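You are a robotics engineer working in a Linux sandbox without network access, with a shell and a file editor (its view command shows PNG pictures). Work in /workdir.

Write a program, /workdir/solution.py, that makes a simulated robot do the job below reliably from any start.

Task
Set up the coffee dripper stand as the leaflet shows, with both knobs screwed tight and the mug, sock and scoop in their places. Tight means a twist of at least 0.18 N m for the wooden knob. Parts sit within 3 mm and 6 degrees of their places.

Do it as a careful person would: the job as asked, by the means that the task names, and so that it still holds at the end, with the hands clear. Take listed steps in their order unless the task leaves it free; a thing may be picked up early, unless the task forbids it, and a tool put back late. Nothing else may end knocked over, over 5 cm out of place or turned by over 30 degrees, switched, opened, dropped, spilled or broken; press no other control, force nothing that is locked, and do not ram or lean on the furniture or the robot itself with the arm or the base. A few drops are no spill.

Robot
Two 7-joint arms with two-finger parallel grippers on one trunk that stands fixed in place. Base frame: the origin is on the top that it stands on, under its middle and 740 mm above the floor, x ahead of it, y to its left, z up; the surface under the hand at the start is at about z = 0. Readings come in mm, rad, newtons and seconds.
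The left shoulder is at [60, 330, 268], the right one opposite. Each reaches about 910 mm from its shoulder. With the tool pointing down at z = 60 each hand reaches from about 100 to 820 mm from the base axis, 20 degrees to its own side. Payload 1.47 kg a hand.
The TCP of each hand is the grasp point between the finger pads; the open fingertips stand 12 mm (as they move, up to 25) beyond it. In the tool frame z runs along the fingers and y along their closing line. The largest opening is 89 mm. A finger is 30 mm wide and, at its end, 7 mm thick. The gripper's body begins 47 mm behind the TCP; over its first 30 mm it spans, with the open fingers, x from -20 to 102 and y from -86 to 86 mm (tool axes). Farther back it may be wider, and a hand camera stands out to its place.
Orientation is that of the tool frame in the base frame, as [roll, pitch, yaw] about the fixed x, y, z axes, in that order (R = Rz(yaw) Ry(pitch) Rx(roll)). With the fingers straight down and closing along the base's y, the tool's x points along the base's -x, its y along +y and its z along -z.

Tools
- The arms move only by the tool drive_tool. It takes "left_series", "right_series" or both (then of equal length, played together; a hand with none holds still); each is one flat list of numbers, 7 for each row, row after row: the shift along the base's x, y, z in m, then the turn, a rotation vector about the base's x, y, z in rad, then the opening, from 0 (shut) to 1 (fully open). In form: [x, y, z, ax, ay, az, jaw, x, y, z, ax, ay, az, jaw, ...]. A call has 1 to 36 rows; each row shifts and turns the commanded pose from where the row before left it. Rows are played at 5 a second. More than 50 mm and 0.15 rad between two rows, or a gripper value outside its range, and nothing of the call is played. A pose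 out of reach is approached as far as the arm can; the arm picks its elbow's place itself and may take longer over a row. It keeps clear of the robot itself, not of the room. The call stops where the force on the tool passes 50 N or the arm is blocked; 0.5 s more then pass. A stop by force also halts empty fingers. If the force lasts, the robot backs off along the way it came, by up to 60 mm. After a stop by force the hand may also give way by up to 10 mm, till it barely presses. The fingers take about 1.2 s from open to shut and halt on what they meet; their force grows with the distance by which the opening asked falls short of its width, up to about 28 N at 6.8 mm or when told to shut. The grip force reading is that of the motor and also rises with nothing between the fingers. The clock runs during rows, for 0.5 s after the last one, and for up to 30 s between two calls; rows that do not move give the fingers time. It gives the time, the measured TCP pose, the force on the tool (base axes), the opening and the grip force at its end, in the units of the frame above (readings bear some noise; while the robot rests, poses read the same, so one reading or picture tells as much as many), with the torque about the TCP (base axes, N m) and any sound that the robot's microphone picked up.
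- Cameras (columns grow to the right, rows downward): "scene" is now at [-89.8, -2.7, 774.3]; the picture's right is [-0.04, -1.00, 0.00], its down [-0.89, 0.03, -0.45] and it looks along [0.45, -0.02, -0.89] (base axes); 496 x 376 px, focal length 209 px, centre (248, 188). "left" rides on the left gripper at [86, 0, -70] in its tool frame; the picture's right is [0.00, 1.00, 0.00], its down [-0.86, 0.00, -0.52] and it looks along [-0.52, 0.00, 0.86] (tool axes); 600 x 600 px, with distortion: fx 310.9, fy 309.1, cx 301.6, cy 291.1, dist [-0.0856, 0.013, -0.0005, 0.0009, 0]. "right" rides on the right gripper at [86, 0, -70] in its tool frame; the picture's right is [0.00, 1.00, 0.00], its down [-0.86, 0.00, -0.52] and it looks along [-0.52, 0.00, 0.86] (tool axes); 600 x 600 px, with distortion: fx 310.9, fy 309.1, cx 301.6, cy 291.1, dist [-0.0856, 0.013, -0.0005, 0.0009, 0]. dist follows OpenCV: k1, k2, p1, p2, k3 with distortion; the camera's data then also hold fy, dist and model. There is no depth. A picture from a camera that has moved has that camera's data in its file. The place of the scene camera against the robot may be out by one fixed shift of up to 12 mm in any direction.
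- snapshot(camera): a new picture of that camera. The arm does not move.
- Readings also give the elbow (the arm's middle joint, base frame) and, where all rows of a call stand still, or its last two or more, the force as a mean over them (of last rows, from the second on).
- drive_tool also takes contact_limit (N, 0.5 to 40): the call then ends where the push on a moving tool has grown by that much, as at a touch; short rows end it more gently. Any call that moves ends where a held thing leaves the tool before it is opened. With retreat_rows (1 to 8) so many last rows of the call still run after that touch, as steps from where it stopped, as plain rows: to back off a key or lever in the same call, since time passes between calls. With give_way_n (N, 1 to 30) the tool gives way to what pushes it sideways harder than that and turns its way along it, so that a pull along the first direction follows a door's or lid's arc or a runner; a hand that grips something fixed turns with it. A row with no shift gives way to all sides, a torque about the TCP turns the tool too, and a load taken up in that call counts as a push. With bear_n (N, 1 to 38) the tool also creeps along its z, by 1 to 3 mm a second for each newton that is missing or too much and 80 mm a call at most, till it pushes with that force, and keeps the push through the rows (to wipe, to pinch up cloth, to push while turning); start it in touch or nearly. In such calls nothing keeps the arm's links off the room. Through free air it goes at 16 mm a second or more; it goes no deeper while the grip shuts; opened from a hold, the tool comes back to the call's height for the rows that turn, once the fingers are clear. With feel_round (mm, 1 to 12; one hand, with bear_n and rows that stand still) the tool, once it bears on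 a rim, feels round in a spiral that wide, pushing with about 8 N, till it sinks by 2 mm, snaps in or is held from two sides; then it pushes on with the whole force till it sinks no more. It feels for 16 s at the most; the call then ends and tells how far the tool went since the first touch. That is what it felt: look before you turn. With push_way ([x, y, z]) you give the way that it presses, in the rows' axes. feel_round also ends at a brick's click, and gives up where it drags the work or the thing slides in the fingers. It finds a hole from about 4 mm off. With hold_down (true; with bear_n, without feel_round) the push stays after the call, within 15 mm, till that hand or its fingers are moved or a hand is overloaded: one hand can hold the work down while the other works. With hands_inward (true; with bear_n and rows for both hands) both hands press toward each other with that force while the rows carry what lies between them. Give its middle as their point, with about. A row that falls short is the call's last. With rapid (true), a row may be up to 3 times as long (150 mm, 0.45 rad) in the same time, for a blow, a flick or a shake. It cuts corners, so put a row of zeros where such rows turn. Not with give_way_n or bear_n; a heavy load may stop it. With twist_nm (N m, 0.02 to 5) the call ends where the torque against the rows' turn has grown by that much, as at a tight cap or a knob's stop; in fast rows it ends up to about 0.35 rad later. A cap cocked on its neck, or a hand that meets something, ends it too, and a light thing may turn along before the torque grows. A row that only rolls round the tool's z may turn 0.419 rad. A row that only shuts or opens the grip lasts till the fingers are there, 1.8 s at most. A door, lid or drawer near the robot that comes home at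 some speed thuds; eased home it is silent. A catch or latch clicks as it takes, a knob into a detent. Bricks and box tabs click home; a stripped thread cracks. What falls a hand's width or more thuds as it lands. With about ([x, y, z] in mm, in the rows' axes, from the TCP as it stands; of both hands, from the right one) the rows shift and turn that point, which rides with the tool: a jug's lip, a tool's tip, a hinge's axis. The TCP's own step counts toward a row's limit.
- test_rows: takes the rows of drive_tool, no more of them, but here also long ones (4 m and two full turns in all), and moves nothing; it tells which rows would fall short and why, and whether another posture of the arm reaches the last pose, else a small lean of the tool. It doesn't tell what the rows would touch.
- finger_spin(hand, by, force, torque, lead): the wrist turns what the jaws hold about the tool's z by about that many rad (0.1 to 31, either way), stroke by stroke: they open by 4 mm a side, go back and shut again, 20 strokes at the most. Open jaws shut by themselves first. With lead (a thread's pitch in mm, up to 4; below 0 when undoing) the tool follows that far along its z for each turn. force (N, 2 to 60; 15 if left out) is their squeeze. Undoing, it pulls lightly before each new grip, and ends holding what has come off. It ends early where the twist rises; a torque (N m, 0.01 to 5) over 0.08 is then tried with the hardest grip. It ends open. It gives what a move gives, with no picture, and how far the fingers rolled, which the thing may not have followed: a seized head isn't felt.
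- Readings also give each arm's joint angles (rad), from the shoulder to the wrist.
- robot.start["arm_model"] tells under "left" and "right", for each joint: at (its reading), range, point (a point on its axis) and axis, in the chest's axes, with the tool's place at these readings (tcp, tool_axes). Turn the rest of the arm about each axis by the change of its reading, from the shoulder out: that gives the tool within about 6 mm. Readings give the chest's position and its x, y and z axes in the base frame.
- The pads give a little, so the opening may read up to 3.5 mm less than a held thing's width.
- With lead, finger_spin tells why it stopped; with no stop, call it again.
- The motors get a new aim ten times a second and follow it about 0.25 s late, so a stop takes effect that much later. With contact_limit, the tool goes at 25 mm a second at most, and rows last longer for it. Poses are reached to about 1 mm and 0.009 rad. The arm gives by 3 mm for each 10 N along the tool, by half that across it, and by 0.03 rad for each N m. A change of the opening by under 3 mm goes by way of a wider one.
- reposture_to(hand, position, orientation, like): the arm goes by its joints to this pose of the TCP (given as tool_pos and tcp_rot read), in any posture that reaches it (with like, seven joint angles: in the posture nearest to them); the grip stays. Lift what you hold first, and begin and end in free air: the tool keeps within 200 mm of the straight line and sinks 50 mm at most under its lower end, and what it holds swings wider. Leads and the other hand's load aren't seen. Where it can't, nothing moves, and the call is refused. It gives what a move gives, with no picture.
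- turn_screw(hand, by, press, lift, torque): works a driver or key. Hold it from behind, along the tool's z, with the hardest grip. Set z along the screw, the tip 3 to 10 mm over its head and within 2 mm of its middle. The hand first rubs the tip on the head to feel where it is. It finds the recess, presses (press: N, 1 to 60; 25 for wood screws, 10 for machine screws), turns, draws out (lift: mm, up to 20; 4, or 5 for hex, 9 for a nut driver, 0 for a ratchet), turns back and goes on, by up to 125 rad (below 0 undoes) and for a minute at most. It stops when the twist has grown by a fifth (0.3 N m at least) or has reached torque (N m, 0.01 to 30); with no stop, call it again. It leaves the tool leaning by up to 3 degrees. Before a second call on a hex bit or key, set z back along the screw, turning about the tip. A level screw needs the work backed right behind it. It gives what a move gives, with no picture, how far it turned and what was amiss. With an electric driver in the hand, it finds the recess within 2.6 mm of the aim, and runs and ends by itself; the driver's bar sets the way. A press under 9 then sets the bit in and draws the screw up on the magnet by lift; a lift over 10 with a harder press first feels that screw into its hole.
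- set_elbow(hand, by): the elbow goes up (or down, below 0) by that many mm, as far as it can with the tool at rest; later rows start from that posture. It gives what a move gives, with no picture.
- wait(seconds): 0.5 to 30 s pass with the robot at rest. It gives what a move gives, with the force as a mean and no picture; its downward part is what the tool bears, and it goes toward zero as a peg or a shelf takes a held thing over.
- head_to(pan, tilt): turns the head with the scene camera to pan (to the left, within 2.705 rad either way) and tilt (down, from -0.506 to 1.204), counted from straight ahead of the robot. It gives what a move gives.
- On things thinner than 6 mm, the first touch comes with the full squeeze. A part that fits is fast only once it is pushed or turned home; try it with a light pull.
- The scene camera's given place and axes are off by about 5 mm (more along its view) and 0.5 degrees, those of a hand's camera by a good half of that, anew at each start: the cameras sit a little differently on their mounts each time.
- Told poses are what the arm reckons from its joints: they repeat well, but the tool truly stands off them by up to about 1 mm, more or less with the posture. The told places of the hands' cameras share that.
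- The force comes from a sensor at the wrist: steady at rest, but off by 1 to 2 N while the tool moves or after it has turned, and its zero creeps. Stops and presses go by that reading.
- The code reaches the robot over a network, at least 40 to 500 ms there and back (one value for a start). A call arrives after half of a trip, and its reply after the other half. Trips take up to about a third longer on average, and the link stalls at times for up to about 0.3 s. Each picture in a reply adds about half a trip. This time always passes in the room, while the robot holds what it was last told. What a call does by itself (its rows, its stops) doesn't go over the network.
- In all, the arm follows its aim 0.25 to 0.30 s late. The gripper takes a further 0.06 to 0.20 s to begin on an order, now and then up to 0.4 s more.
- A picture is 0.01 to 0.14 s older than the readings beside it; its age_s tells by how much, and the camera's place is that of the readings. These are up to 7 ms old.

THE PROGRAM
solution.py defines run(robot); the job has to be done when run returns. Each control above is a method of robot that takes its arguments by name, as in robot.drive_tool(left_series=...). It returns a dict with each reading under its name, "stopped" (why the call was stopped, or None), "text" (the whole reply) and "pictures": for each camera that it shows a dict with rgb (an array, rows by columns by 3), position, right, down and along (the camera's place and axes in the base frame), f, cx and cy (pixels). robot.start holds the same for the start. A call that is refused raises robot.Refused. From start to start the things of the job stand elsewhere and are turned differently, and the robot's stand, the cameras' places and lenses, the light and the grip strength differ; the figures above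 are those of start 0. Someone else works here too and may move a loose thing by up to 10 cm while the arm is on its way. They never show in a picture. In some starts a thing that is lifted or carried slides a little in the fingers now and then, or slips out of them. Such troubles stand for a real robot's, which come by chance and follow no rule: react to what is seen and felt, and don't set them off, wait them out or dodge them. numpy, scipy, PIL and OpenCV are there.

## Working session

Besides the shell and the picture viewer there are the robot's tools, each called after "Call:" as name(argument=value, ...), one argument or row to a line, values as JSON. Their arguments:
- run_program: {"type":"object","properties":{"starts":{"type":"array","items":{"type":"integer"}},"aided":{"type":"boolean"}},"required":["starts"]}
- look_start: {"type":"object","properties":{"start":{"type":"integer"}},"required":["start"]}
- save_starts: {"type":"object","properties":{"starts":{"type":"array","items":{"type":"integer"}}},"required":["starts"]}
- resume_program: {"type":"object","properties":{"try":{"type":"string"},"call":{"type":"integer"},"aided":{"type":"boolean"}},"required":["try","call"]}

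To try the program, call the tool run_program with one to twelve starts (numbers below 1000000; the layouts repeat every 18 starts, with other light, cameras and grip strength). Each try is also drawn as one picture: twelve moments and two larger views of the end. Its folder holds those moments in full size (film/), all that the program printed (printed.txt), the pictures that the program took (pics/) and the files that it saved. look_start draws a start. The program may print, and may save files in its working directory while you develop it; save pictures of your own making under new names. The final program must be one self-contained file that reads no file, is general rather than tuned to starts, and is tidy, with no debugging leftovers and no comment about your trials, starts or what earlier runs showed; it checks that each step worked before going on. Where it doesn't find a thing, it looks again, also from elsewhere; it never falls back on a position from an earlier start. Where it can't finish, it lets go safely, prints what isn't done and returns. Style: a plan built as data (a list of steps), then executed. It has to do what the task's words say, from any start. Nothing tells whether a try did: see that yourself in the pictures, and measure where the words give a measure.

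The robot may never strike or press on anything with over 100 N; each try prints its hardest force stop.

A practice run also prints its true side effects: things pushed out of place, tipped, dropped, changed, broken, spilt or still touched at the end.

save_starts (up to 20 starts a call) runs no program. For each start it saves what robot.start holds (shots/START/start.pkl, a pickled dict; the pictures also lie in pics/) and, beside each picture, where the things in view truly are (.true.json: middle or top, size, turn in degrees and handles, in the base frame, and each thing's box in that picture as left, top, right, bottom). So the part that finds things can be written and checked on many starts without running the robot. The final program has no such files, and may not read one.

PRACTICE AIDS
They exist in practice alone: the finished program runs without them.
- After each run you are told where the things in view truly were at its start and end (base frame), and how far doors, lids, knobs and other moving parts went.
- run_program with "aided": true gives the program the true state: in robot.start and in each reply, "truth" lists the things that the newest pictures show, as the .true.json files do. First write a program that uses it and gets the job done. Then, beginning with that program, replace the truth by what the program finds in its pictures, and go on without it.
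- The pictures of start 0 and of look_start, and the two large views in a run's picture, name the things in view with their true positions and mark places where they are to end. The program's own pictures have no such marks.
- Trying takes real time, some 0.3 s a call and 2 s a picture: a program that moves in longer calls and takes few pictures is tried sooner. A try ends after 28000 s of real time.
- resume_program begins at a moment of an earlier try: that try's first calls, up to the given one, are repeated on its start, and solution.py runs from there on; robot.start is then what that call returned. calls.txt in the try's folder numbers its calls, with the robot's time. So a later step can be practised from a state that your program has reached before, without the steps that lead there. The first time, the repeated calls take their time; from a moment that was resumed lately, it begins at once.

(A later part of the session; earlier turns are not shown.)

```bash
cd /workdir; cat src/80_work.py
```

```text
# ---------------------------------------------------------------------------------------------------------- the job

@dataclass(eq=False)
class Step:
    """One step of the leaflet. Steps of the same stage may be taken in either order.

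    seat is the part's pose in the base's frame, and depth how far it goes into or over its supports. When it is lowered,
    and pushed with `press` N if it sticks, it has to land less than `lands` mm above its seat. It is then screwed down
    to a `twist` of so many N m. If it has a front, it may be put in up to `askew` degrees off and be turned in its seat.
    """
    stage: int
    title: str
    part: str
    seat: np.ndarray
    depth: float
    supports: tuple = ()
    lands: float = 2.5
    press: float = 0.0
    twist: float = 0.0
    askew: int = 0


POST_FOOT = BASE_HEIGHT - TENON
TOP_LEVEL = POST_FOOT + SHOULDER_HEIGHT + TOP_HEIGHT
STUD_LEFT = STUD_TIP - SHOULDER_HEIGHT - TOP_HEIGHT

PLAN = [
    Step(1, "mug into the recess", "mug", shift(0, POST_Y, 18) @ turn(2, 241), 4, askew=60),
    Step(2, "left post into its socket", "post A", shift(-POST_X, POST_Y, POST_FOOT), TENON, press=15),
    Step(2, "right post into its socket", "post B", shift(POST_X, POST_Y, POST_FOOT), TENON, press=15),
    Step(3, "top over the studs", "top", shift(0, POST_Y, TOP_LEVEL - TOP_HEIGHT), STUD_LEFT + TOP_HEIGHT,
         supports=("post A", "post B")),
    Step(4, "left knob screwed tight", "knob A", shift(-POST_X, POST_Y, TOP_LEVEL), STUD_LEFT, supports=("post A",),
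         lands=7.2, twist=0.18),
    Step(4, "right knob screwed tight", "knob B", shift(POST_X, POST_Y, TOP_LEVEL), STUD_LEFT, supports=("post B",),
         lands=7.2, twist=0.18),
    Step(5, "sock into the top", "sock", shift(0, POST_Y, TOP_LEVEL), 80, supports=("top",), lands=4, askew=45),
    Step(6, "scoop into its hole", "scoop", shift(*SCOOP_HOLE, 6), 16, lands=5, askew=180),
]
SEATS = {step.part: step.seat for step in PLAN}

ROUNDS, FAILURES = 40, 14
NUDGES = [(0, 0), (1.1, 0), (-1.1, 0), (0, 1.1), (0, -1.1), *itertools.product((1.2, -1.2), repeat=2)]
LIGHTLY = 1.5
FINE_ANGLE, ALLOWED_ANGLE = 3.0, 5.5
ENOUGH_SIDES = 5
PITCH, SNUG, SPARE_TWIST = 1.0, 0.1, 0.12
FULL_STROKE, SHORT_STROKE = -200.0, -60.0
QUICK, GENTLE = 16.0, 1.7


class Hands:
    """Takes hold of things, puts them down and turns them. Keeps a list of tool poses at which that went wrong."""

    def __init__(self, body, eyes):
        self.body, self.eyes, self.world = body, eyes, body.world
        self.shunned = []

    def planner(self, thing):
        return Planner(self.world, thing, self.shunned)

    @contextmanager
    def trying(self, hand, tool):
        try:
            yield
        except Trouble:
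            self.shunned.append((hand, tool))
            raise

    def take_stance(self, thing, hand, grasp, place, stroke=()):
        """Brings a hand before a place, or over it if it is loaded, with the other arm clear of all that follows."""
        planner = self.planner(thing)
        place.lift = planner.free_lift(place.pose) if thing.seat is None else LIFTS[0]
        if not thing.holder:
            self.body.set_opening(hand, min(self.body.jaw[hand] * FULL_OPENING, grasp.opening))
        for stance in itertools.islice(planner.stances(hand, grasp, place), 3):
            needed = [stance.backed, stance.lifted, stance.gripping, *planner.free_way(hand, grasp, stance, stroke)]
            with suppress(Blocked):
                self.body.reach(hand, stance.lifted if thing.holder else stance.backed, needed)
                self.world.booked[hand] = needed
                return
        raise Blocked(f"the {hand} arm cannot get there with the {thing.name}")

    @contextmanager
    def fingers_round(self, thing, hand, grasp, stroke=()):
        """Brings the open fingers round a thing, if it is still there; unless they end holding it, they draw back."""
        body, planned = self.body, thing.pose
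        with self.trying(hand, planned @ grasp.pose):
            self.take_stance(thing, hand, grasp, Place(planned), stroke)
        body.set_opening(hand, grasp.opening)
        if not self.eyes.is_still_at(thing, planned, hand, 8):
            raise Trouble(f"the {thing.name} is not where it was")
        planned, tool = thing.pose, thing.pose @ grasp.pose
        body.glide(hand, tool @ shift(z=-40))
        body.settle(hand, tool @ shift(z=-40), 0.8)
        try:
            if body.glide(hand, tool, contact_limit=TOUCH):
                body.glide(hand, self.world.tool[hand] @ shift(z=-1.5))
            if thing.seat is None and not self.eyes.is_still_at(thing, planned, hand, 5):
                raise Trouble(f"the {thing.name} is not where it was")
            with self.trying(hand, tool):
                if gap(self.world.tool[hand], tool)[0] > 4.5:
                    raise Trouble(f"the fingers met something on their way to the {thing.name}")
                yield
        finally:
            if not thing.holder:
                self.let_go(hand, grasp)

    def grip(self, thing, hand, grasp):
        self.body.set_opening(hand, 0)
        if abs(self.world.opening[hand] - grasp.width) > 4.5:
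            raise Trouble(f"the fingers did not close on the {thing.name} as they should")

    def let_go(self, hand, grasp):
        load = self.world.load_of(hand)
        if load:
            load.holder = None
        self.body.set_opening(hand, grasp.opening)
        self.body.glide(hand, self.world.tool[hand] @ shift(z=-APPROACH), step=10)
        self.world.booked[hand] = []

    def pick(self, thing, leg):
        with self.fingers_round(thing, leg.hand, leg.grasp):
            self.grip(thing, leg.hand, leg.grasp)
            in_tool = inverse(self.world.tool[leg.hand]) @ thing.pose
            thing.holder, thing.in_tool = leg.hand, shift(y=-apply(in_tool, leg.grasp.pose[:3, 3])[1]) @ in_tool
        self.body.glide(leg.hand, raised(self.world.tool[leg.hand], leg.start.lift), step=10)

    def bring_over(self, thing, leg, stroke=()):
        self.take_stance(thing, leg.hand, replace(leg.grasp, pose=inverse(thing.in_tool)), leg.end, stroke)

    def land(self, thing, grasp):
        """Lowers a held thing straight down until it touches, and lets go of it."""
        hand, height = thing.holder, apply(thing.pose, thing.shape.corners)[:, 2].min()
        rest = raised(thing.pose, -height)
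        self.body.glide(hand, raised(self.world.tool[hand], -height - 15), step=4, contact_limit=TOUCH)
        thing.holder, thing.pose = None, rest
        self.let_go(hand, grasp)

    def set_down(self, thing, leg):
        """Lays a held thing on a free spot of the table."""
        with self.trying(leg.hand, leg.end.pose @ inverse(thing.in_tool)):
            self.bring_over(thing, leg)
        self.land(thing, leg.grasp)

    def put_away(self, thing):
        """Gets a thing out of the hand: onto a free spot, however it is held, or else straight down."""
        planner = self.planner(thing)
        for height in (0, 12, 25):
            leg = planner.first_leg([Place(raised(place.pose, height), final=True) for place in planner.resting_places()])
            with suppress(Trouble):
                if leg and thing.holder:
                    return self.set_down(thing, leg)
        if thing.holder:
            self.land(thing, planner.grasps[0])

    def lower(self, step, hand, tool, looks_in):
        """Lowers a held part until it is felt and seen to be in, trying a little to each side if it stands on a rim."""
        body = self.body

        def height():
            return self.world.tool[hand][2, 3] - tool[2, 3]

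        for nudge in NUDGES:
            start = shift(*nudge, step.depth + 4) @ tool
            body.glide(hand, start)
            body.settle(hand, start)
            weight = body.weigh(hand) if step.twist else 0.0
            if not body.glide(hand, raised(start, -step.depth - 9), step=LIGHTLY, contact_limit=TOUCH):
                return False
            if step.press and height() < step.depth - 0.5:
                body.play(hand, [np.zeros(6)] * 6, bear_n=step.press, push_way=[0, 0, -1])
            landed = height() < step.lands
            if landed and looks_in() or step.twist and self.has_caught(hand, weight):
                return True
            if landed:
                return False
            body.glide(hand, start, step=8)
        return False

    def has_caught(self, hand, weight):
        """Whether a knob has caught its thread: lifted a little, it then carries its post, and is lowered again."""
        self.body.glide(hand, raised(self.world.tool[hand], 4))
        if self.body.weigh(hand) < weight + 0.75:
            return False
        self.body.glide(hand, raised(self.world.tool[hand], -9), step=LIGHTLY, contact_limit=2 * TOUCH)
        return True

    def free_tools(self, thing, hand, grasp, stroke):
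        """The tool's poses for as much of a thing's stroke as the arm is free to make from where it is."""
        tools = [pose @ inverse(thing.pose) @ self.world.tool[hand] for pose in stroke]
        mover = Mover(self.world, hand, grasp.opening, thing, seating=True)
        return tools[:len(mover.free_way(self.world.joints[hand], tools))]

    def adjust(self, thing, target):
        """Without lifting a thing, shifts it to a pose and turns it toward that pose as far as one stroke gets."""
        before = thing.pose
        angle = heading((inverse(target) @ before)[:3, 0])
        stroke = shifting(before, target @ turn(2, angle)) + turning(target @ turn(2, angle), -angle)
        hand, grasp = self.planner(thing).turning_key(stroke)
        with self.fingers_round(thing, hand, grasp, stroke):
            self.grip(thing, hand, grasp)
            in_tool = inverse(self.world.tool[hand]) @ thing.pose
            tools = self.free_tools(thing, hand, grasp, [thing.pose @ inverse(before) @ pose for pose in stroke])
            jammed = self.body.glide(hand, *tools, step=6, contact_limit=JAMMED)
            self.world.put(thing, self.world.tool[hand] @ in_tool)
            if jammed or len(tools) < 2:
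                raise Trouble(f"the {thing.name} cannot be moved that way")

    def screw_down(self, step, thing):
        """Turns a knob stroke by stroke until it is snug, then tightens it to well over the twist that is asked."""
        body, world, spare = self.body, self.world, SPARE_TWIST
        hand, grasp = self.planner(thing).turning_key(turning(thing.pose, FULL_STROKE))

        def stroke(most, pace, twist):
            """Grips, turns, lets loose and goes back; tells whether the knob resisted with that twist."""
            poses, start = turning(thing.pose, most), heading(world.tool[hand][:3, 0])
            arc, unloaded = most * len(self.free_tools(thing, hand, grasp, poses)) / len(poses), body.twist(hand)
            if arc > -30:
                raise Trouble(f"the {hand} arm has no room to turn the {thing.name}")
            self.grip(thing, hand, grasp)
            resisted = body.roll(hand, arc, pace, twist_nm=twist + max(unloaded - body.twist(hand), 0))
            turned = wrap(heading(world.tool[hand][:3, 0]) - start - arc / 2) + arc / 2
            body.set_opening(hand, grasp.opening)
            world.put(thing, raised(thing.pose, max(PITCH * turned / 360, step.seat[2, 3] - thing.seat[2, 3])))
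            body.roll(hand, -turned, QUICK)
            body.settle(hand, thing.pose @ grasp.pose, 0.8)
            return resisted

        with self.fingers_round(thing, hand, grasp, turning(thing.pose, FULL_STROKE)):
            for _ in range(40):
                if stroke(FULL_STROKE, QUICK, SNUG):
                    if stroke(SHORT_STROKE, GENTLE, step.twist + spare):
                        return
                    spare = max(0.7 * spare, 0.02)
            raise Trouble(f"the {thing.name} does not get tight")


class Worker:
    """Carries out the steps of the plan and keeps count of those that are done."""

    def __init__(self, robot):
        self.world = World()
        self.body = Body(robot, self.world)
        self.eyes = Eyes(self.body)
        self.hands = Hands(self.body, self.eyes)
        self.done, self.tight = set(), set()
        self.tolerance = dict.fromkeys(PLAN, FINE_ANGLE)

    def persist(self, title, action):
        """Repeats an action, whatever went wrong in it, until it says that nothing is left to do."""
        failures = 0
        for _ in range(ROUNDS):
            self.world.booked = {hand: [] for hand in HANDS}
            try:
                if action():
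                    return
            except Lost:
                raise
            except Trouble as trouble:
                print(f"{title}: {trouble}")
                failures += 1
                if failures == FAILURES:
                    break
                if isinstance(trouble, Blocked):
                    self.world.booked = {hand: [] for hand in HANDS}
                    self.body.spread_out()
        raise Trouble(f"{title}: out of attempts")

    def get_bearings(self):
        self.eyes.survey(self.eyes.find_room(), [thing for thing in self.world.things if thing.shape is not LEAFLET])
        self.persist("measuring the base", self.eyes.calibrate)

    def elbow_room(self, base_pose):
        """From how many sides a hand could get at the last part, with the base in a pose; none if a knob is cramped."""
        with self.world.supposing():
            for step in PLAN:
                self.world[step.part].seat = step.seat
            self.world.put(self.world["base"], base_pose)
            if not all(Planner(self.world, self.world[step.part]).can_turn(-120) for step in PLAN if step.twist):
                return 0
            return Planner(self.world, self.world[PLAN[-1].part]).open_sides()

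    def roomier_place(self, base):
        """A pose to slide the base to, if the hands would be too cramped where it lies."""
        best, most = None, self.elbow_room(base.pose) + 1
        for pose in self.hands.planner(base).slide_ends()[:120] if most < ENOUGH_SIDES else ():
            sides = self.elbow_room(pose)
            if sides > most:
                best, most = pose, sides
            if most > ENOUGH_SIDES:
                break
        return best

    def make_room(self):
        """Slides the base, while it is still empty, to where the hands will get at all of its seats."""
        base = self.world["base"]
        for _ in range(4):
            target = self.roomier_place(base)
            if target is None:
                break
            with suppress(Trouble):
                self.hands.adjust(base, target)
            self.persist("looking at the base", lambda: self.eyes.inspect(base))

    def goal(self, step):
        """Where the part belongs: its seat on the base, following its supports as they truly stand."""
        base = self.world["base"].pose
        if not step.supports:
            return base @ step.seat
        if any(self.world[name].seat is None for name in step.supports):
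            raise Lost(f"what is to carry the {step.part} is no longer in its place")
        due = np.array([(*SEATS[name][:2, 3], TOP_LEVEL) for name in step.supports])
        true = np.array([apply(self.world[name].seat @ inverse(SEATS[name]), point) for name, point in zip(step.supports, due)])
        return base @ shift(*(true - due).mean(0)[:2]) @ step.seat @ turn(2, heading(true[-1] - true[0]))

    def misfit(self, step):
        """How a part stands off its goal: sideways and upward in mm, tilted and turned in degrees."""
        off = inverse(self.goal(step)) @ self.world[step.part].pose
        return norm(off[:2, 3]), off[2, 3], tilt_of(off), heading(off[:3, 0])

    def sits(self, step):
        sideways, upward, tilt, _ = self.misfit(step)
        return sideways < 4.5 and upward < step.lands + 0.7 and tilt < 7.5

    def stands_true(self, step):
        """Whether a part that can lean or turn in its seat is upright and faces the right way."""
        _, _, tilt, yaw = self.misfit(step)
        return not step.askew or max(1.4 * tilt, abs(yaw)) <= self.tolerance[step]

    def settled(self, step):
        """The pose that a part has in its seat, given how far it is turned and, if it screws, how high it stands."""
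        _, upward, _, yaw = self.misfit(step)
        return self.goal(step) @ shift(z=np.clip(upward, 0, step.lands) * bool(step.twist)) @ turn(2, yaw)

    def next_leg(self, step, thing):
        """The first carry on the best way of a thing to the seat of a step, or None."""
        goal, planner = self.goal(step), self.hands.planner(thing)
        twins = [turn(2, yaw) for yaw in range(0, 360, 30)] if thing.shape.spins else thing.shape.twins
        places = [Place(goal @ twin, final=True) for twin in twins]
        places += [Place(goal @ turn(2, yaw), True, LEG_COST + abs(yaw) / 60)
                   for yaw in range(-step.askew, step.askew + 1, 15) if yaw]
        leg = planner.first_leg(places)
        if leg is None or leg.cost > 3.5 * LEG_COST:
            leg = planner.first_leg(places + planner.resting_places())
        return leg

    def easiest_order(self, steps):
        """Orders the steps of a stage, and shares out its like parts, so that the arms have the least trouble."""
        parts, options = [self.world[step.part] for step in steps], []
        if len(steps) < 2 or any(part.seat is not None for part in parts):
            return steps
        for part in parts:
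            self.persist(f"looking at the {part.name}", lambda: self.eyes.inspect(part))
        for order, shares in itertools.product(itertools.permutations(steps), itertools.permutations(parts)):
            cost = 0.0
            with self.world.supposing():
                for step, part in zip(order, shares):
                    leg = self.next_leg(step, part)
                    cost += leg.cost if leg else 100
                    part.pose = self.goal(step)
            options.append((cost, order, shares))
        _, order, shares = min(options, key=lambda option: option[0])
        for step, part in zip(order, shares):
            part.name = step.part
        return order

    def carry_out(self, step):
        if step not in self.done:
            self.persist(step.title, lambda: self.advance(step))

    def advance(self, step):
        """Does the next thing that a step needs, and tells whether the step is done by that."""
        thing = self.world[step.part]
        try:
            if thing.seat is None:
                self.carry(step, thing)
            elif step.twist and thing not in self.tight:
                self.hands.screw_down(step, thing)
                self.tight.add(thing)
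            elif not self.stands_true(step):
                if abs(self.misfit(step)[3]) < 10:
                    self.tolerance[step] = min(self.tolerance[step] + 0.7, ALLOWED_ANGLE)
                self.hands.adjust(thing, self.goal(step))
        finally:
            if thing.seat is not None and thing.pose is not None:
                self.check(step, [] if step.askew else [self.eyes.picture(hand) for hand in HANDS])
        return step in self.done

    def carry(self, step, thing):
        if not thing.holder:
            self.eyes.inspect(thing)
        leg = self.next_leg(step, thing)
        if leg is None:
            if thing.holder:
                self.hands.put_away(thing)
            raise Trouble(f"no way was found to carry the {thing.name}")
        if not thing.holder:
            self.hands.pick(thing, leg)
        if leg.end.final:
            self.fit_in(step, thing, leg)
        else:
            self.hands.set_down(thing, leg)

    def fit_in(self, step, thing, leg):
        """Measures a held part over its seat and puts it in; it is let go only once it is felt and seen to sit."""
        world, body, eyes, hands, hand = self.world, self.body, self.eyes, self.hands, leg.hand
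        twin = inverse(self.goal(step)) @ leg.end.pose
        with hands.trying(hand, leg.end.pose @ inverse(thing.in_tool)):
            hands.bring_over(thing, leg, turning(leg.end.pose, SHORT_STROKE) if step.twist else ())
            if not eyes.measure_load(thing, apply(self.goal(step), (0, 0, step.depth * (thing.shape is not SOCK)))):
                raise Trouble(f"the {thing.name} cannot be made out in the hand")
        tool = self.goal(step) @ twin @ inverse(thing.in_tool)
        distance, angle = gap(world.tool[hand], raised(tool, leg.end.lift))
        if distance > 8 or angle > 6:
            raise Trouble(f"the {thing.name} has shifted in the fingers")
        body.glide(hand, raised(tool, leg.end.lift))
        with hands.trying(hand, tool):
            if not hands.lower(step, hand, tool, lambda: eyes.sees_load(thing) and self.sits(step)):
                body.glide(hand, raised(world.tool[hand], tool[2, 3] + leg.end.lift - world.tool[hand][2, 3]), step=8)
                raise Trouble(f"the {thing.name} did not go in")
        if step.twist:
            tools = hands.free_tools(thing, hand, leg.grasp, turning(thing.pose, SHORT_STROKE))
            body.glide(hand, *[raised(pose, -0.07 * count) for count, pose in enumerate(tools)], twist_nm=SNUG)
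        thing.seat = inverse(world["base"].pose) @ thing.pose
        hands.let_go(hand, leg.grasp)

    def measure_seated(self, step, views):
        """Measures the stand and a part in it; a part with a front is tried in all the ways that it might face."""
        thing = self.world[step.part]
        self.eyes.measure_frame(views)
        yaws = [6, -6, *range(15, 360, 30)] if step.askew else []
        return self.eyes.measure_on_stand(thing, views, [thing.pose @ turn(2, yaw) for yaw in yaws])

    def check(self, step, views):
        """Judges a seated part by some views, and by closer ones if there is any doubt, and records the verdict."""
        world, eyes, thing = self.world, self.eyes, self.world[step.part]
        self.done.discard(step)
        world.put(thing, self.settled(step))
        expected, support = thing.seat, self.measure_seated(step, views) if views else Support(0, 0)
        if not (support.confirms and self.sits(step) and self.stands_true(step)) or (
                thing in self.tight and self.misfit(step)[1] > 1.5):
            world.put(thing, world["base"].pose @ expected)
            views = eyes.look_round(landmarks_of(thing), FROM_ABOVE if step.askew else FROM_THE_SIDE, [thing], 2)
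            support = self.measure_seated(step, views or [eyes.picture(hand) for hand in HANDS])
        if support.denies and eyes.is_gone(thing, views):
            self.tight.discard(thing)
            eyes.find_again(thing, views)
            raise Trouble(f"the {thing.name} did not stay in its place")
        if support.confirms and not self.sits(step) and not step.twist:
            thing.seat = None
            raise Trouble(f"the {thing.name} does not sit well")
        _, upward, tilt, _ = self.misfit(step)
        if upward > 2:
            self.tight.discard(thing)
        if self.stands_true(step) and (thing in self.tight or not step.twist):
            self.done.add(step)
            self.tolerance[step] = ALLOWED_ANGLE
        if tilt < FINE_ANGLE / 1.4 or not step.askew:
            world.put(thing, self.settled(step))

    def review(self):
        """Looks the whole stand over from several sides; tells whether every step still holds."""
        parts = [self.world[step.part] for step in PLAN]
        views = self.eyes.look_round(np.concatenate([landmarks_of(part)[:4] for part in parts]), FROM_AFAR, parts, 3)
        for step in PLAN:
            try:
                self.check(step, views)
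            except Trouble as trouble:
                print(f"{step.title}: {trouble}")
        return len(self.done) == len(PLAN)

    def stand_back(self):
        """Puts down whatever is held and draws both arms away from the stand."""
        self.world.booked = {hand: [] for hand in HANDS}
        for thing in self.world.things:
            with suppress(Trouble):
                if thing.holder:
                    self.hands.put_away(thing)
        base = self.world["base"]
        for hand in HANDS if base.pose is not None else ():
            with suppress(Trouble):
                self.body.park(hand, lambda joints: -min(norm(tool_pose(hand, joints)[:2, 3] - base.centre[:2]), 350) / 100)


def run(robot):
    worker = Worker(robot)
    try:
        worker.get_bearings()
        worker.make_room()
        for _ in range(3):
            for _, steps in itertools.groupby(PLAN, key=lambda step: step.stage):
                for step in worker.easiest_order(list(steps)):
                    worker.carry_out(step)
            if worker.review():
                break
    except Trouble as trouble:
        print(f"Giving up: {trouble}")
    finally:
        worker.stand_back()
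    undone = [step.title for step in PLAN if step not in worker.done]
    print("Not done: " + "; ".join(undone) if undone else "The dripper stand is set up.")
```

```bash
cd /workdir; cat src/50_body.py src/70_planner.py
```

```text
# ------------------------------------------------------------------------------------------------- moving the robot

TOUCH, JAMMED = 4.0, 12.0


@dataclass(eq=False)
class Trip:
    """A posture that an arm might go to, what it costs without and with the way there, and that way once it is known."""
    hand: str
    goal: np.ndarray
    cost: float
    total: float
    path: list = None
    winding: bool = False


class Body:
    """Drives the robot and keeps the world's record of the arms up to date."""

    def __init__(self, robot, world):
        self.robot, self.world = robot, world
        self.readings = {}
        self.jaw = {hand: 1.0 for hand in HANDS}
        self.note(robot.start)

    def note(self, reply):
        self.readings.update(reply)
        for hand in HANDS:
            rotation = Rotation.from_euler("xyz", self.readings[hand + "_tcp_rot"]).as_matrix()
            self.world.tool[hand] = make_pose(self.readings[hand + "_tool_pos"], rotation)
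            self.world.joints[hand] = np.array(self.readings[hand + "_joint angles"])
            self.world.opening[hand] = self.readings[hand + "_opening"]
            load = self.world.load_of(hand)
            if load:
                load.pose = self.world.tool[hand] @ load.in_tool

    def call(self, control, **arguments):
        try:
            reply = getattr(self.robot, control)(**arguments)
        except self.robot.Refused as refusal:
            raise Refusal(f"{control} was refused: {refusal}") from None
        self.note(reply)
        for hand in HANDS:
            load = self.world.load_of(hand)
            if load and self.world.opening[hand] < 5:
                self.world.drop(load)
                raise Trouble(f"the {load.name} slipped out of the fingers")
        return reply

    def mover(self, hand, **options):
        load = self.world.load_of(hand)
        return Mover(self.world, hand, self.world.opening[hand], load, load and load.in_tool, **options)

    def play(self, hand, steps, **feel):
        """Plays rows of shifts (mm) and turns; tells whether they were stopped by what the hand was to feel for."""
        for first in range(0, len(steps), 36):
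            rows = [np.r_[step[:3] / 1000, step[3:], self.jaw[hand]] for step in steps[first:first + 36]]
            stopped = self.call("drive_tool", **{hand + "_series": np.ravel(rows).tolist()}, **feel)["stopped"]
            if stopped and not feel:
                raise Trouble(f"the {hand} hand was stopped: {stopped}")
            if stopped:
                return True
        return False

    def glide(self, hand, *poses, step=16.0, **feel):
        """Moves the tool on straight lines through the poses."""
        steps = []
        for start, end in zip((self.world.tool[hand], *poses), poses):
            change = difference(start, end)
            count = int(max(norm(change[:3]) / step, norm(change[3:]) / 0.1)) + 1
            steps += [change / count] * count
        return self.play(hand, steps, **feel)

    def roll(self, hand, angle, pace, **feel):
        """Rolls a tool that points straight down."""
        count = int(abs(angle) / pace) + 1
        return self.play(hand, [np.r_[np.zeros(5), np.radians(angle) / count]] * count, **feel)

    def twist(self, hand):
        """The torque on the tool about the vertical."""
        return self.readings[hand + "_torque"][2]

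    def weigh(self, hand):
        """What the tool bears at rest, in N."""
        return -self.call("wait", seconds=1)[hand + "_force"][2]

    def settle(self, hand, pose, tolerance=0.5):
        """Takes out what is left of the tool's distance from a pose that it has nearly reached."""
        for _ in range(4):
            distance, angle = gap(self.world.tool[hand], pose)
            if distance < tolerance and angle < tolerance:
                return
            self.play(hand, [difference(self.world.tool[hand], pose), np.zeros(6), np.zeros(6)])

    def set_opening(self, hand, opening):
        jaw = float(np.clip(opening / FULL_OPENING, 0, 1))
        if jaw != self.jaw[hand]:
            self.jaw[hand] = jaw
            self.play(hand, [np.zeros(6)] * 2)

    def route(self, hand, goal, winding=True):
        return self.mover(hand, slack=TRAVEL_SLACK).route(self.world.joints[hand], goal, winding)

    def travel(self, options):
        """Goes through free air to the cheapest of some (cost, hand, posture), the way counted in; gives the hand."""
        queue = [Trip(hand, goal, cost, cost + length([self.world.joints[hand], goal])) for cost, hand, goal in options]
        failures = 0
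        while queue:
            trip = min(queue, key=lambda trip: trip.total)
            if trip.path:
                if self.follow_path(trip.hand, trip.path):
                    return trip.hand
                queue, failures = [replace(other, path=None) for other in queue if other is not trip], failures + 1
            else:
                trip.path = self.route(trip.hand, trip.goal, trip.winding)
                if trip.path:
                    trip.total = trip.cost + length(trip.path)
                elif not trip.winding:
                    trip.total, trip.winding = trip.total + 1.2, True
                else:
                    queue, failures = [other for other in queue if other is not trip], failures + 1
            if failures >= 6:
                queue = [other for other in queue if other.path]
        raise Blocked("there is no free way for the arm")

    def follow_path(self, hand, path):
        """Follows a path of postures, finding a new one where the arm strays from it; tells whether it arrived."""
        goal = path[-1]
        for _ in range(4):
            try:
                all(self.hop(hand, joints) for joints in waypoints(hand, path))
            except Refusal:
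                break
            if max(gap(self.world.tool[hand], tool_pose(hand, goal))) < 10:
                return True
            path = self.route(hand, goal)
            if path is None:
                break
        return False

    def make_way(self, hand, needed, wanted=50.0):
        """Takes an idle arm away from the postures that the other arm is going to need."""
        busy = self.world.swept(OTHER[hand], needed)

        def distance(joints):
            gaps = ball_gaps(self.world.arm_balls(hand, joints), busy)
            return min(gaps[:UPPER_COUNT].min() * 1.5, gaps[UPPER_COUNT:].min(), 170)

        now = distance(self.world.joints[hand])
        if now < wanted:
            self.park(hand, lambda joints: np.inf if distance(joints) <= now else
                      max(wanted - distance(joints), 0) / 15 - distance(joints) / 80)

    def park(self, hand, cost):
        """Draws an arm in, to the folded posture that costs least, if it can get there."""
        parked = folded_postures(np.clip(self.world.joints[hand][6], -2, 2))
        parked = parked[self.mover(hand, slack=1.5 * TRAVEL_SLACK).arm_room(parked) >= 0]
        options = [(cost(joints), hand, joints) for joints in parked]
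        with suppress(Blocked):
            self.travel([option for option in options if np.isfinite(option[0])])

    def spread_out(self):
        """Draws the arms in, each to its own side."""
        for hand in (*HANDS, *HANDS[:1]):
            with suppress(Trouble):
                self.park(hand, lambda joints: SIDE[hand] * tool_pose(hand, joints)[1, 3] / 200)

    def reach(self, hand, goal, needed):
        """Brings an arm to a posture; the other arm makes way for that, and for the postures that are needed next."""
        way = list(np.linspace(self.world.joints[hand], goal, 6))
        self.make_way(OTHER[hand], needed + way[2:])
        try:
            self.travel([(0, hand, goal)])
        except Blocked:
            self.make_way(OTHER[hand], needed + way, wanted=150)
            self.travel([(0, hand, goal)])
        self.make_way(OTHER[hand], needed, wanted=25)
        if ball_gaps(self.world.arm_balls(OTHER[hand]), self.world.swept(hand, needed)).min() < 10:
            raise Blocked("the arms are in each other's way")

    def hop(self, hand, joints):
        """One straight move of the joints; tells whether the arm took the posture that was asked."""
        pose = tool_pose(hand, joints)
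        try:
            stopped = self.call("reposture_to", hand=hand, position=pose[:3, 3].tolist(), like=joints.tolist(),
                                orientation=roll_pitch_yaw(pose))["stopped"]
        except Refusal:
            stopped = self.edge_toward(hand, joints)
        if stopped:
            now = self.world.joints[hand]
            self.world.barred[hand].append(now + (joints - now) * 100 / (np.abs(joints - now) @ JOINT_LEVER + 100))
            raise Trouble(f"the {hand} arm was stopped on its way")
        return np.abs(self.world.joints[hand] - joints).max() < 0.2

    def edge_toward(self, hand, joints):
        """Does by rows the first part of a move that the robot finds too tight as a whole; tells if it was stopped."""
        start = self.world.joints[hand]
        line = np.linspace(start, joints, int(np.abs(joints - start) @ JOINT_LEVER / 70) + 2)
        tools = [tool_pose(hand, posture) for posture in line[1:9]]
        way = follow(hand, start, tools)
        room = () if way is None else self.mover(hand).arm_room(way)
        if way is None or room.min() < min(room[0], 0) - 1:
            raise Refusal(f"the {hand} arm cannot go the way that was planned")
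        return self.glide(hand, *tools, step=10, contact_limit=JAMMED)


def waypoints(hand, path):
    """Cuts a path into moves so short that the tool stays near the straight line between their ends."""
    found = []
    for start, end in zip(path, path[1:]):
        for count in range(1, 9):
            line = np.linspace(start, end, 2 * count + 1)
            tcp = arm_frames(hand, line)[1]["tcp"]
            bulge = norm(tcp[1::2] - (tcp[:-1:2] + tcp[2::2]) / 2, axis=1).max()
            sag = (np.minimum(tcp[:-1:2, 2], tcp[2::2, 2]) - tcp[1::2, 2]).max()
            if bulge < 110 and sag < 25 and np.abs(end - start).max() / count < 2.2:
                break
        found += list(line[2:-1:2]) + [end]
    return found


# ------------------------------------------------------------------------------------- choosing how to carry a thing

LIFTS = (25.0, 45.0, 70.0, 100.0, 130.0, 170.0)
LEG_COST, USUAL_STRAIN, SHUNNED = 3.0, 1.0, 3.0


@dataclass(eq=False)
class Place:
    """A pose in which a thing can be left, and how far it has to rise from there to be free of everything."""
    pose: np.ndarray
    final: bool = False
    cost: float = 0.0
    lift: float = None


@dataclass
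class Stance:
    """An arm's postures at a place: drawn back along its fingers, at the grasp, and with the thing lifted."""
    strain: float
    backed: np.ndarray
    gripping: np.ndarray
    lifted: np.ndarray


@dataclass
class Leg:
    """One carry of a thing, by one hand in one grasp, with the cost of the whole way that it begins."""
    hand: str
    grasp: Grasp
    start: Place
    end: Place
    cost: float


class Planner:
    """Finds the fewest and easiest carries that bring a thing to one of its goals, by way of other places if need be.

    A key is a hand with a grasp. `shunned` lists (hand, tool pose) where something went wrong before.
    """

    def __init__(self, world, thing, shunned=()):
        self.world, self.thing, self.shunned, self.movers = world, thing, shunned, {}
        self.grasps = [grasp for grasp in thing.shape.grasps if self.suits(grasp)]
        if thing.holder:
            width = world.opening[thing.holder]
            self.grasps.insert(0, Grasp(inverse(thing.in_tool), width, min(width + 18, FULL_OPENING)))
        self.keys = list(itertools.product(HANDS, self.grasps))
        self.key_costs = np.array([LEG_COST + grasp.cost for _, grasp in self.keys])

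    def suits(self, grasp):
        """Whether the open hand gets round the thing itself."""
        balls = np.r_[finger_balls(grasp.opening), palm_balls(grasp.opening)]
        points = np.array([apply(grasp.pose @ shift(z=-back), balls[:, :3]) for back in (0, 12, 24)])
        return (self.thing.shape.distance(points) - balls[:, 3]).min() > 1

    def mover(self, hand, opening):
        if (hand, opening) not in self.movers:
            self.movers[hand, opening] = Mover(self.world, hand, opening, self.thing, seating=True, alone=True)
        return self.movers[hand, opening]

    def free_lift(self, pose):
        balls = self.thing.shape.balls
        room = self.mover("left", 0).room(np.array([apply(raised(pose, lift), balls[:, :3]) for lift in LIFTS]), balls[:, 3])
        return next((lift for lift, left in zip(LIFTS, room) if left > 8), LIFTS[1])

    def guesses(self, place):
        """For each key at a place: what it costs the hand to get in there, and a guess at the arm's strain."""
        if place.lift is None:
            place.lift = self.free_lift(place.pose)
        tools, openings = np.array([place.pose @ grasp.pose for grasp in self.grasps]), np.array([g.opening for g in self.grasps])
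        cost = np.zeros(len(tools))
        for opening in set(openings):
            rows, mover = openings == opening, self.mover("left", opening)
            room = np.min([mover.hand_room(poses) for poses in (
                tools[rows], tools[rows] @ shift(z=-APPROACH / 2), tools[rows] @ shift(z=-APPROACH),
                raised(tools[rows], place.lift / 2), raised(tools[rows], place.lift))], axis=0)
            cost[rows] = np.where(room >= 0, 0.8 * (mover.hand_room(raised(tools[rows], 6)) < 5), np.inf)
        costs = {hand: cost + place.cost for hand in HANDS}
        for hand, tool in self.shunned:
            costs[hand] += SHUNNED * (norm(tools[:, :3] - tool[:3], axis=1) @ (100, 0, 100, 1) < 45)
        reach = np.array([norm(tools[:, :3, 3] - 247 * tools[:, :3, 2] - SHOULDER[hand], axis=1) for hand in HANDS])
        strain = np.where((reach > 120) & (reach < 715), USUAL_STRAIN + ((reach - 470) / 300) ** 2, np.inf)
        return np.ravel(list(costs.values())), strain.ravel()

    def stances(self, hand, grasp, place):
        """The ways in which an arm can work at a place, the most comfortable first."""
        tool, mover = place.pose @ grasp.pose, self.mover(hand, grasp.opening)
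        candidates, strains = mover.ranked_postures(tool)
        for joints, strain in list(zip(candidates, strains))[:30:6]:
            ends = [mover.straight_way(joints, end) for end in (tool @ shift(z=-APPROACH), raised(tool, place.lift))]
            if all(end is not None for end in ends):
                ends = np.array(ends)
                cramped = np.maximum(12 - mover.arm_room(ends), 0).sum() / 12 + 4 * max(0.3 - limit_margin(ends).min(), 0)
                yield Stance(strain + cramped, ends[0], joints, ends[1])

    def first_leg(self, places):
        """The first carry of the best way from where the thing is to a final one of the places, or None."""
        places = [Place(self.thing.pose), *places]
        (squeezes, strains), checked = np.swapaxes([self.guesses(place) for place in places], 0, 1), set()
        if self.thing.holder:
            squeezes[0] = 0
            strains[0] = [0 if hand == self.thing.holder and grasp is self.grasps[0] else np.inf for hand, grasp in self.keys]
            checked = {(0, key) for key in range(len(self.keys))}
        for _ in range(1500):
            cost, legs = cheapest_legs(squeezes + strains, self.key_costs, [place.final for place in places])
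            if legs is None:
                break
            unchecked = [(row, key) for start, key, end in legs for row in (start, end) if (row, key) not in checked]
            if not unchecked:
                start, key, end = legs[0]
                return Leg(*self.keys[key], places[start], places[end], cost)
            row, key = unchecked[0]
            strains[row, key] = next((stance.strain for stance in self.stances(*self.keys[key], places[row])), np.inf)
            checked.add((row, key))
        return None

    def free_way(self, hand, grasp, stance, stroke):
        """The postures in which a hand takes the thing along as much of a stroke, a list of poses, as it can."""
        return self.mover(hand, grasp.opening).free_way(stance.gripping, [pose @ grasp.pose for pose in stroke])

    def turning_stances(self):
        """(cost, hand, grasp, stance) for each key that can turn the thing where it is, the likeliest first."""
        place = Place(self.thing.pose, lift=LIFTS[0])
        squeezes, strains = self.guesses(place)
        for key in np.argsort(squeezes + strains + self.key_costs):
            hand, grasp = self.keys[key]
            if grasp.for_turning and np.isfinite(squeezes[key] + strains[key]):
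                for stance in itertools.islice(self.stances(hand, grasp, place), 1):
                    yield squeezes[key] + stance.strain + self.key_costs[key], hand, grasp, stance

    def turning_key(self, stroke):
        """The key that takes the thing furthest along a stroke with the least strain."""
        options = [(cost + 2 * len(stroke) / len(way), hand, grasp)
                   for cost, hand, grasp, stance in itertools.islice(self.turning_stances(), 60)
                   for way in [self.free_way(hand, grasp, stance, stroke)] if way]
        if not options:
            raise Trouble(f"no hand can get at the {self.thing.name} to turn it")
        return min(options, key=lambda option: option[0])[1:]

    def can_turn(self, angle):
        """Whether some hand can turn the thing by an angle in one stroke."""
        stroke = turning(self.thing.pose, angle)
        return any(len(self.free_way(*way, stroke)) == len(stroke) for _, *way in self.turning_stances())

    def open_sides(self):
        """From how many sides a hand can get at the thing to turn it."""
        return len({round(heading(grasp.pose[:3, 2])) for _, _, grasp, _ in self.turning_stances()})

    def slide_ends(self):
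        """The poses to which the thing can be shifted over the table and then turned, the nearest first."""
        start, balls, ends = self.thing.pose, self.thing.shape.balls, []

        def room(poses):
            points = np.array([apply(pose, balls[:, :3]) for pose in poses])
            return np.minimum(self.mover("left", 0).room(points, balls[:, 3], floor=False),
                              self.world.inside_table(points).min(1) - 30)

        least = min(room([start])[0] - 0.5, 4)
        for distance, azimuth in [(0, 0), *itertools.product((35, 70, 110), range(0, 360, 30))]:
            shifted = shift(*distance * direction(azimuth)) @ start
            for angle in range(-125, 126, 25) if room(shifting(start, shifted)).min() >= least else ():
                if room(turning(shifted, angle)).min() >= least:
                    ends.append((distance + abs(angle), shifted @ turn(2, angle)))
        return [pose for _, pose in sorted(ends, key=lambda end: end[0])]

    def resting_places(self):
        """For each way in which the thing can lie and face, the two best free spots of the table."""
        world, shape, places = self.world, self.thing.shape, []
        spots = np.array([(x, y, 0.0) for x in range(-100, 700, 40) for y in range(-450, 600, 40)])
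        spots = spots[world.inside_table(spots) > 60]
        awkward = np.max([np.abs(norm(spots - SHOULDER[hand], axis=1) - 560) for hand in HANDS], axis=0)
        for rest, yaw in itertools.product(shape.rests, range(0, 360, 45)):
            pose = turn(2, yaw) @ shift(*-apply(rest, shape.centre)[:2]) @ rest
            points = spots[:, None] + apply(pose, shape.balls[:, :3])
            room = np.minimum(self.mover("left", 0).room(points, shape.balls[:, 3] + 20, floor=False) + 20,
                              world.inside_table(points).min(1) - 40)
            merit = np.where(room > 18, room - awkward / 8, -np.inf)
            for _ in range(2):
                if np.isfinite(merit.max()):
                    places.append(Place(shift(*spots[merit.argmax()]) @ pose))
                    merit[norm(spots - spots[merit.argmax()], axis=1) < 130] = -np.inf
        return places


def cheapest_legs(costs, key_costs, finals, most=3):
    """The cost and the list of (start row, key, end row) of the cheapest way from row 0 to a final row of the costs."""
    totals = np.r_[0.0, np.full(len(costs) - 1, np.inf)]
    ways, best = [[] for _ in costs], (np.inf, None)
    for _ in range(most):
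        picked = totals[:, None] + costs
        starts, placed = picked.argmin(0), picked.min(0) + key_costs + costs
        totals, keys = placed.min(1), placed.argmin(1)
        totals[0] = np.inf
        ways = [ways[starts[key]] + [(starts[key], key, row)] for row, key in enumerate(keys)]
        best = min([best] + [(totals[row], ways[row]) for row in np.flatnonzero(finals)], key=lambda entry: entry[0])
    return best
```

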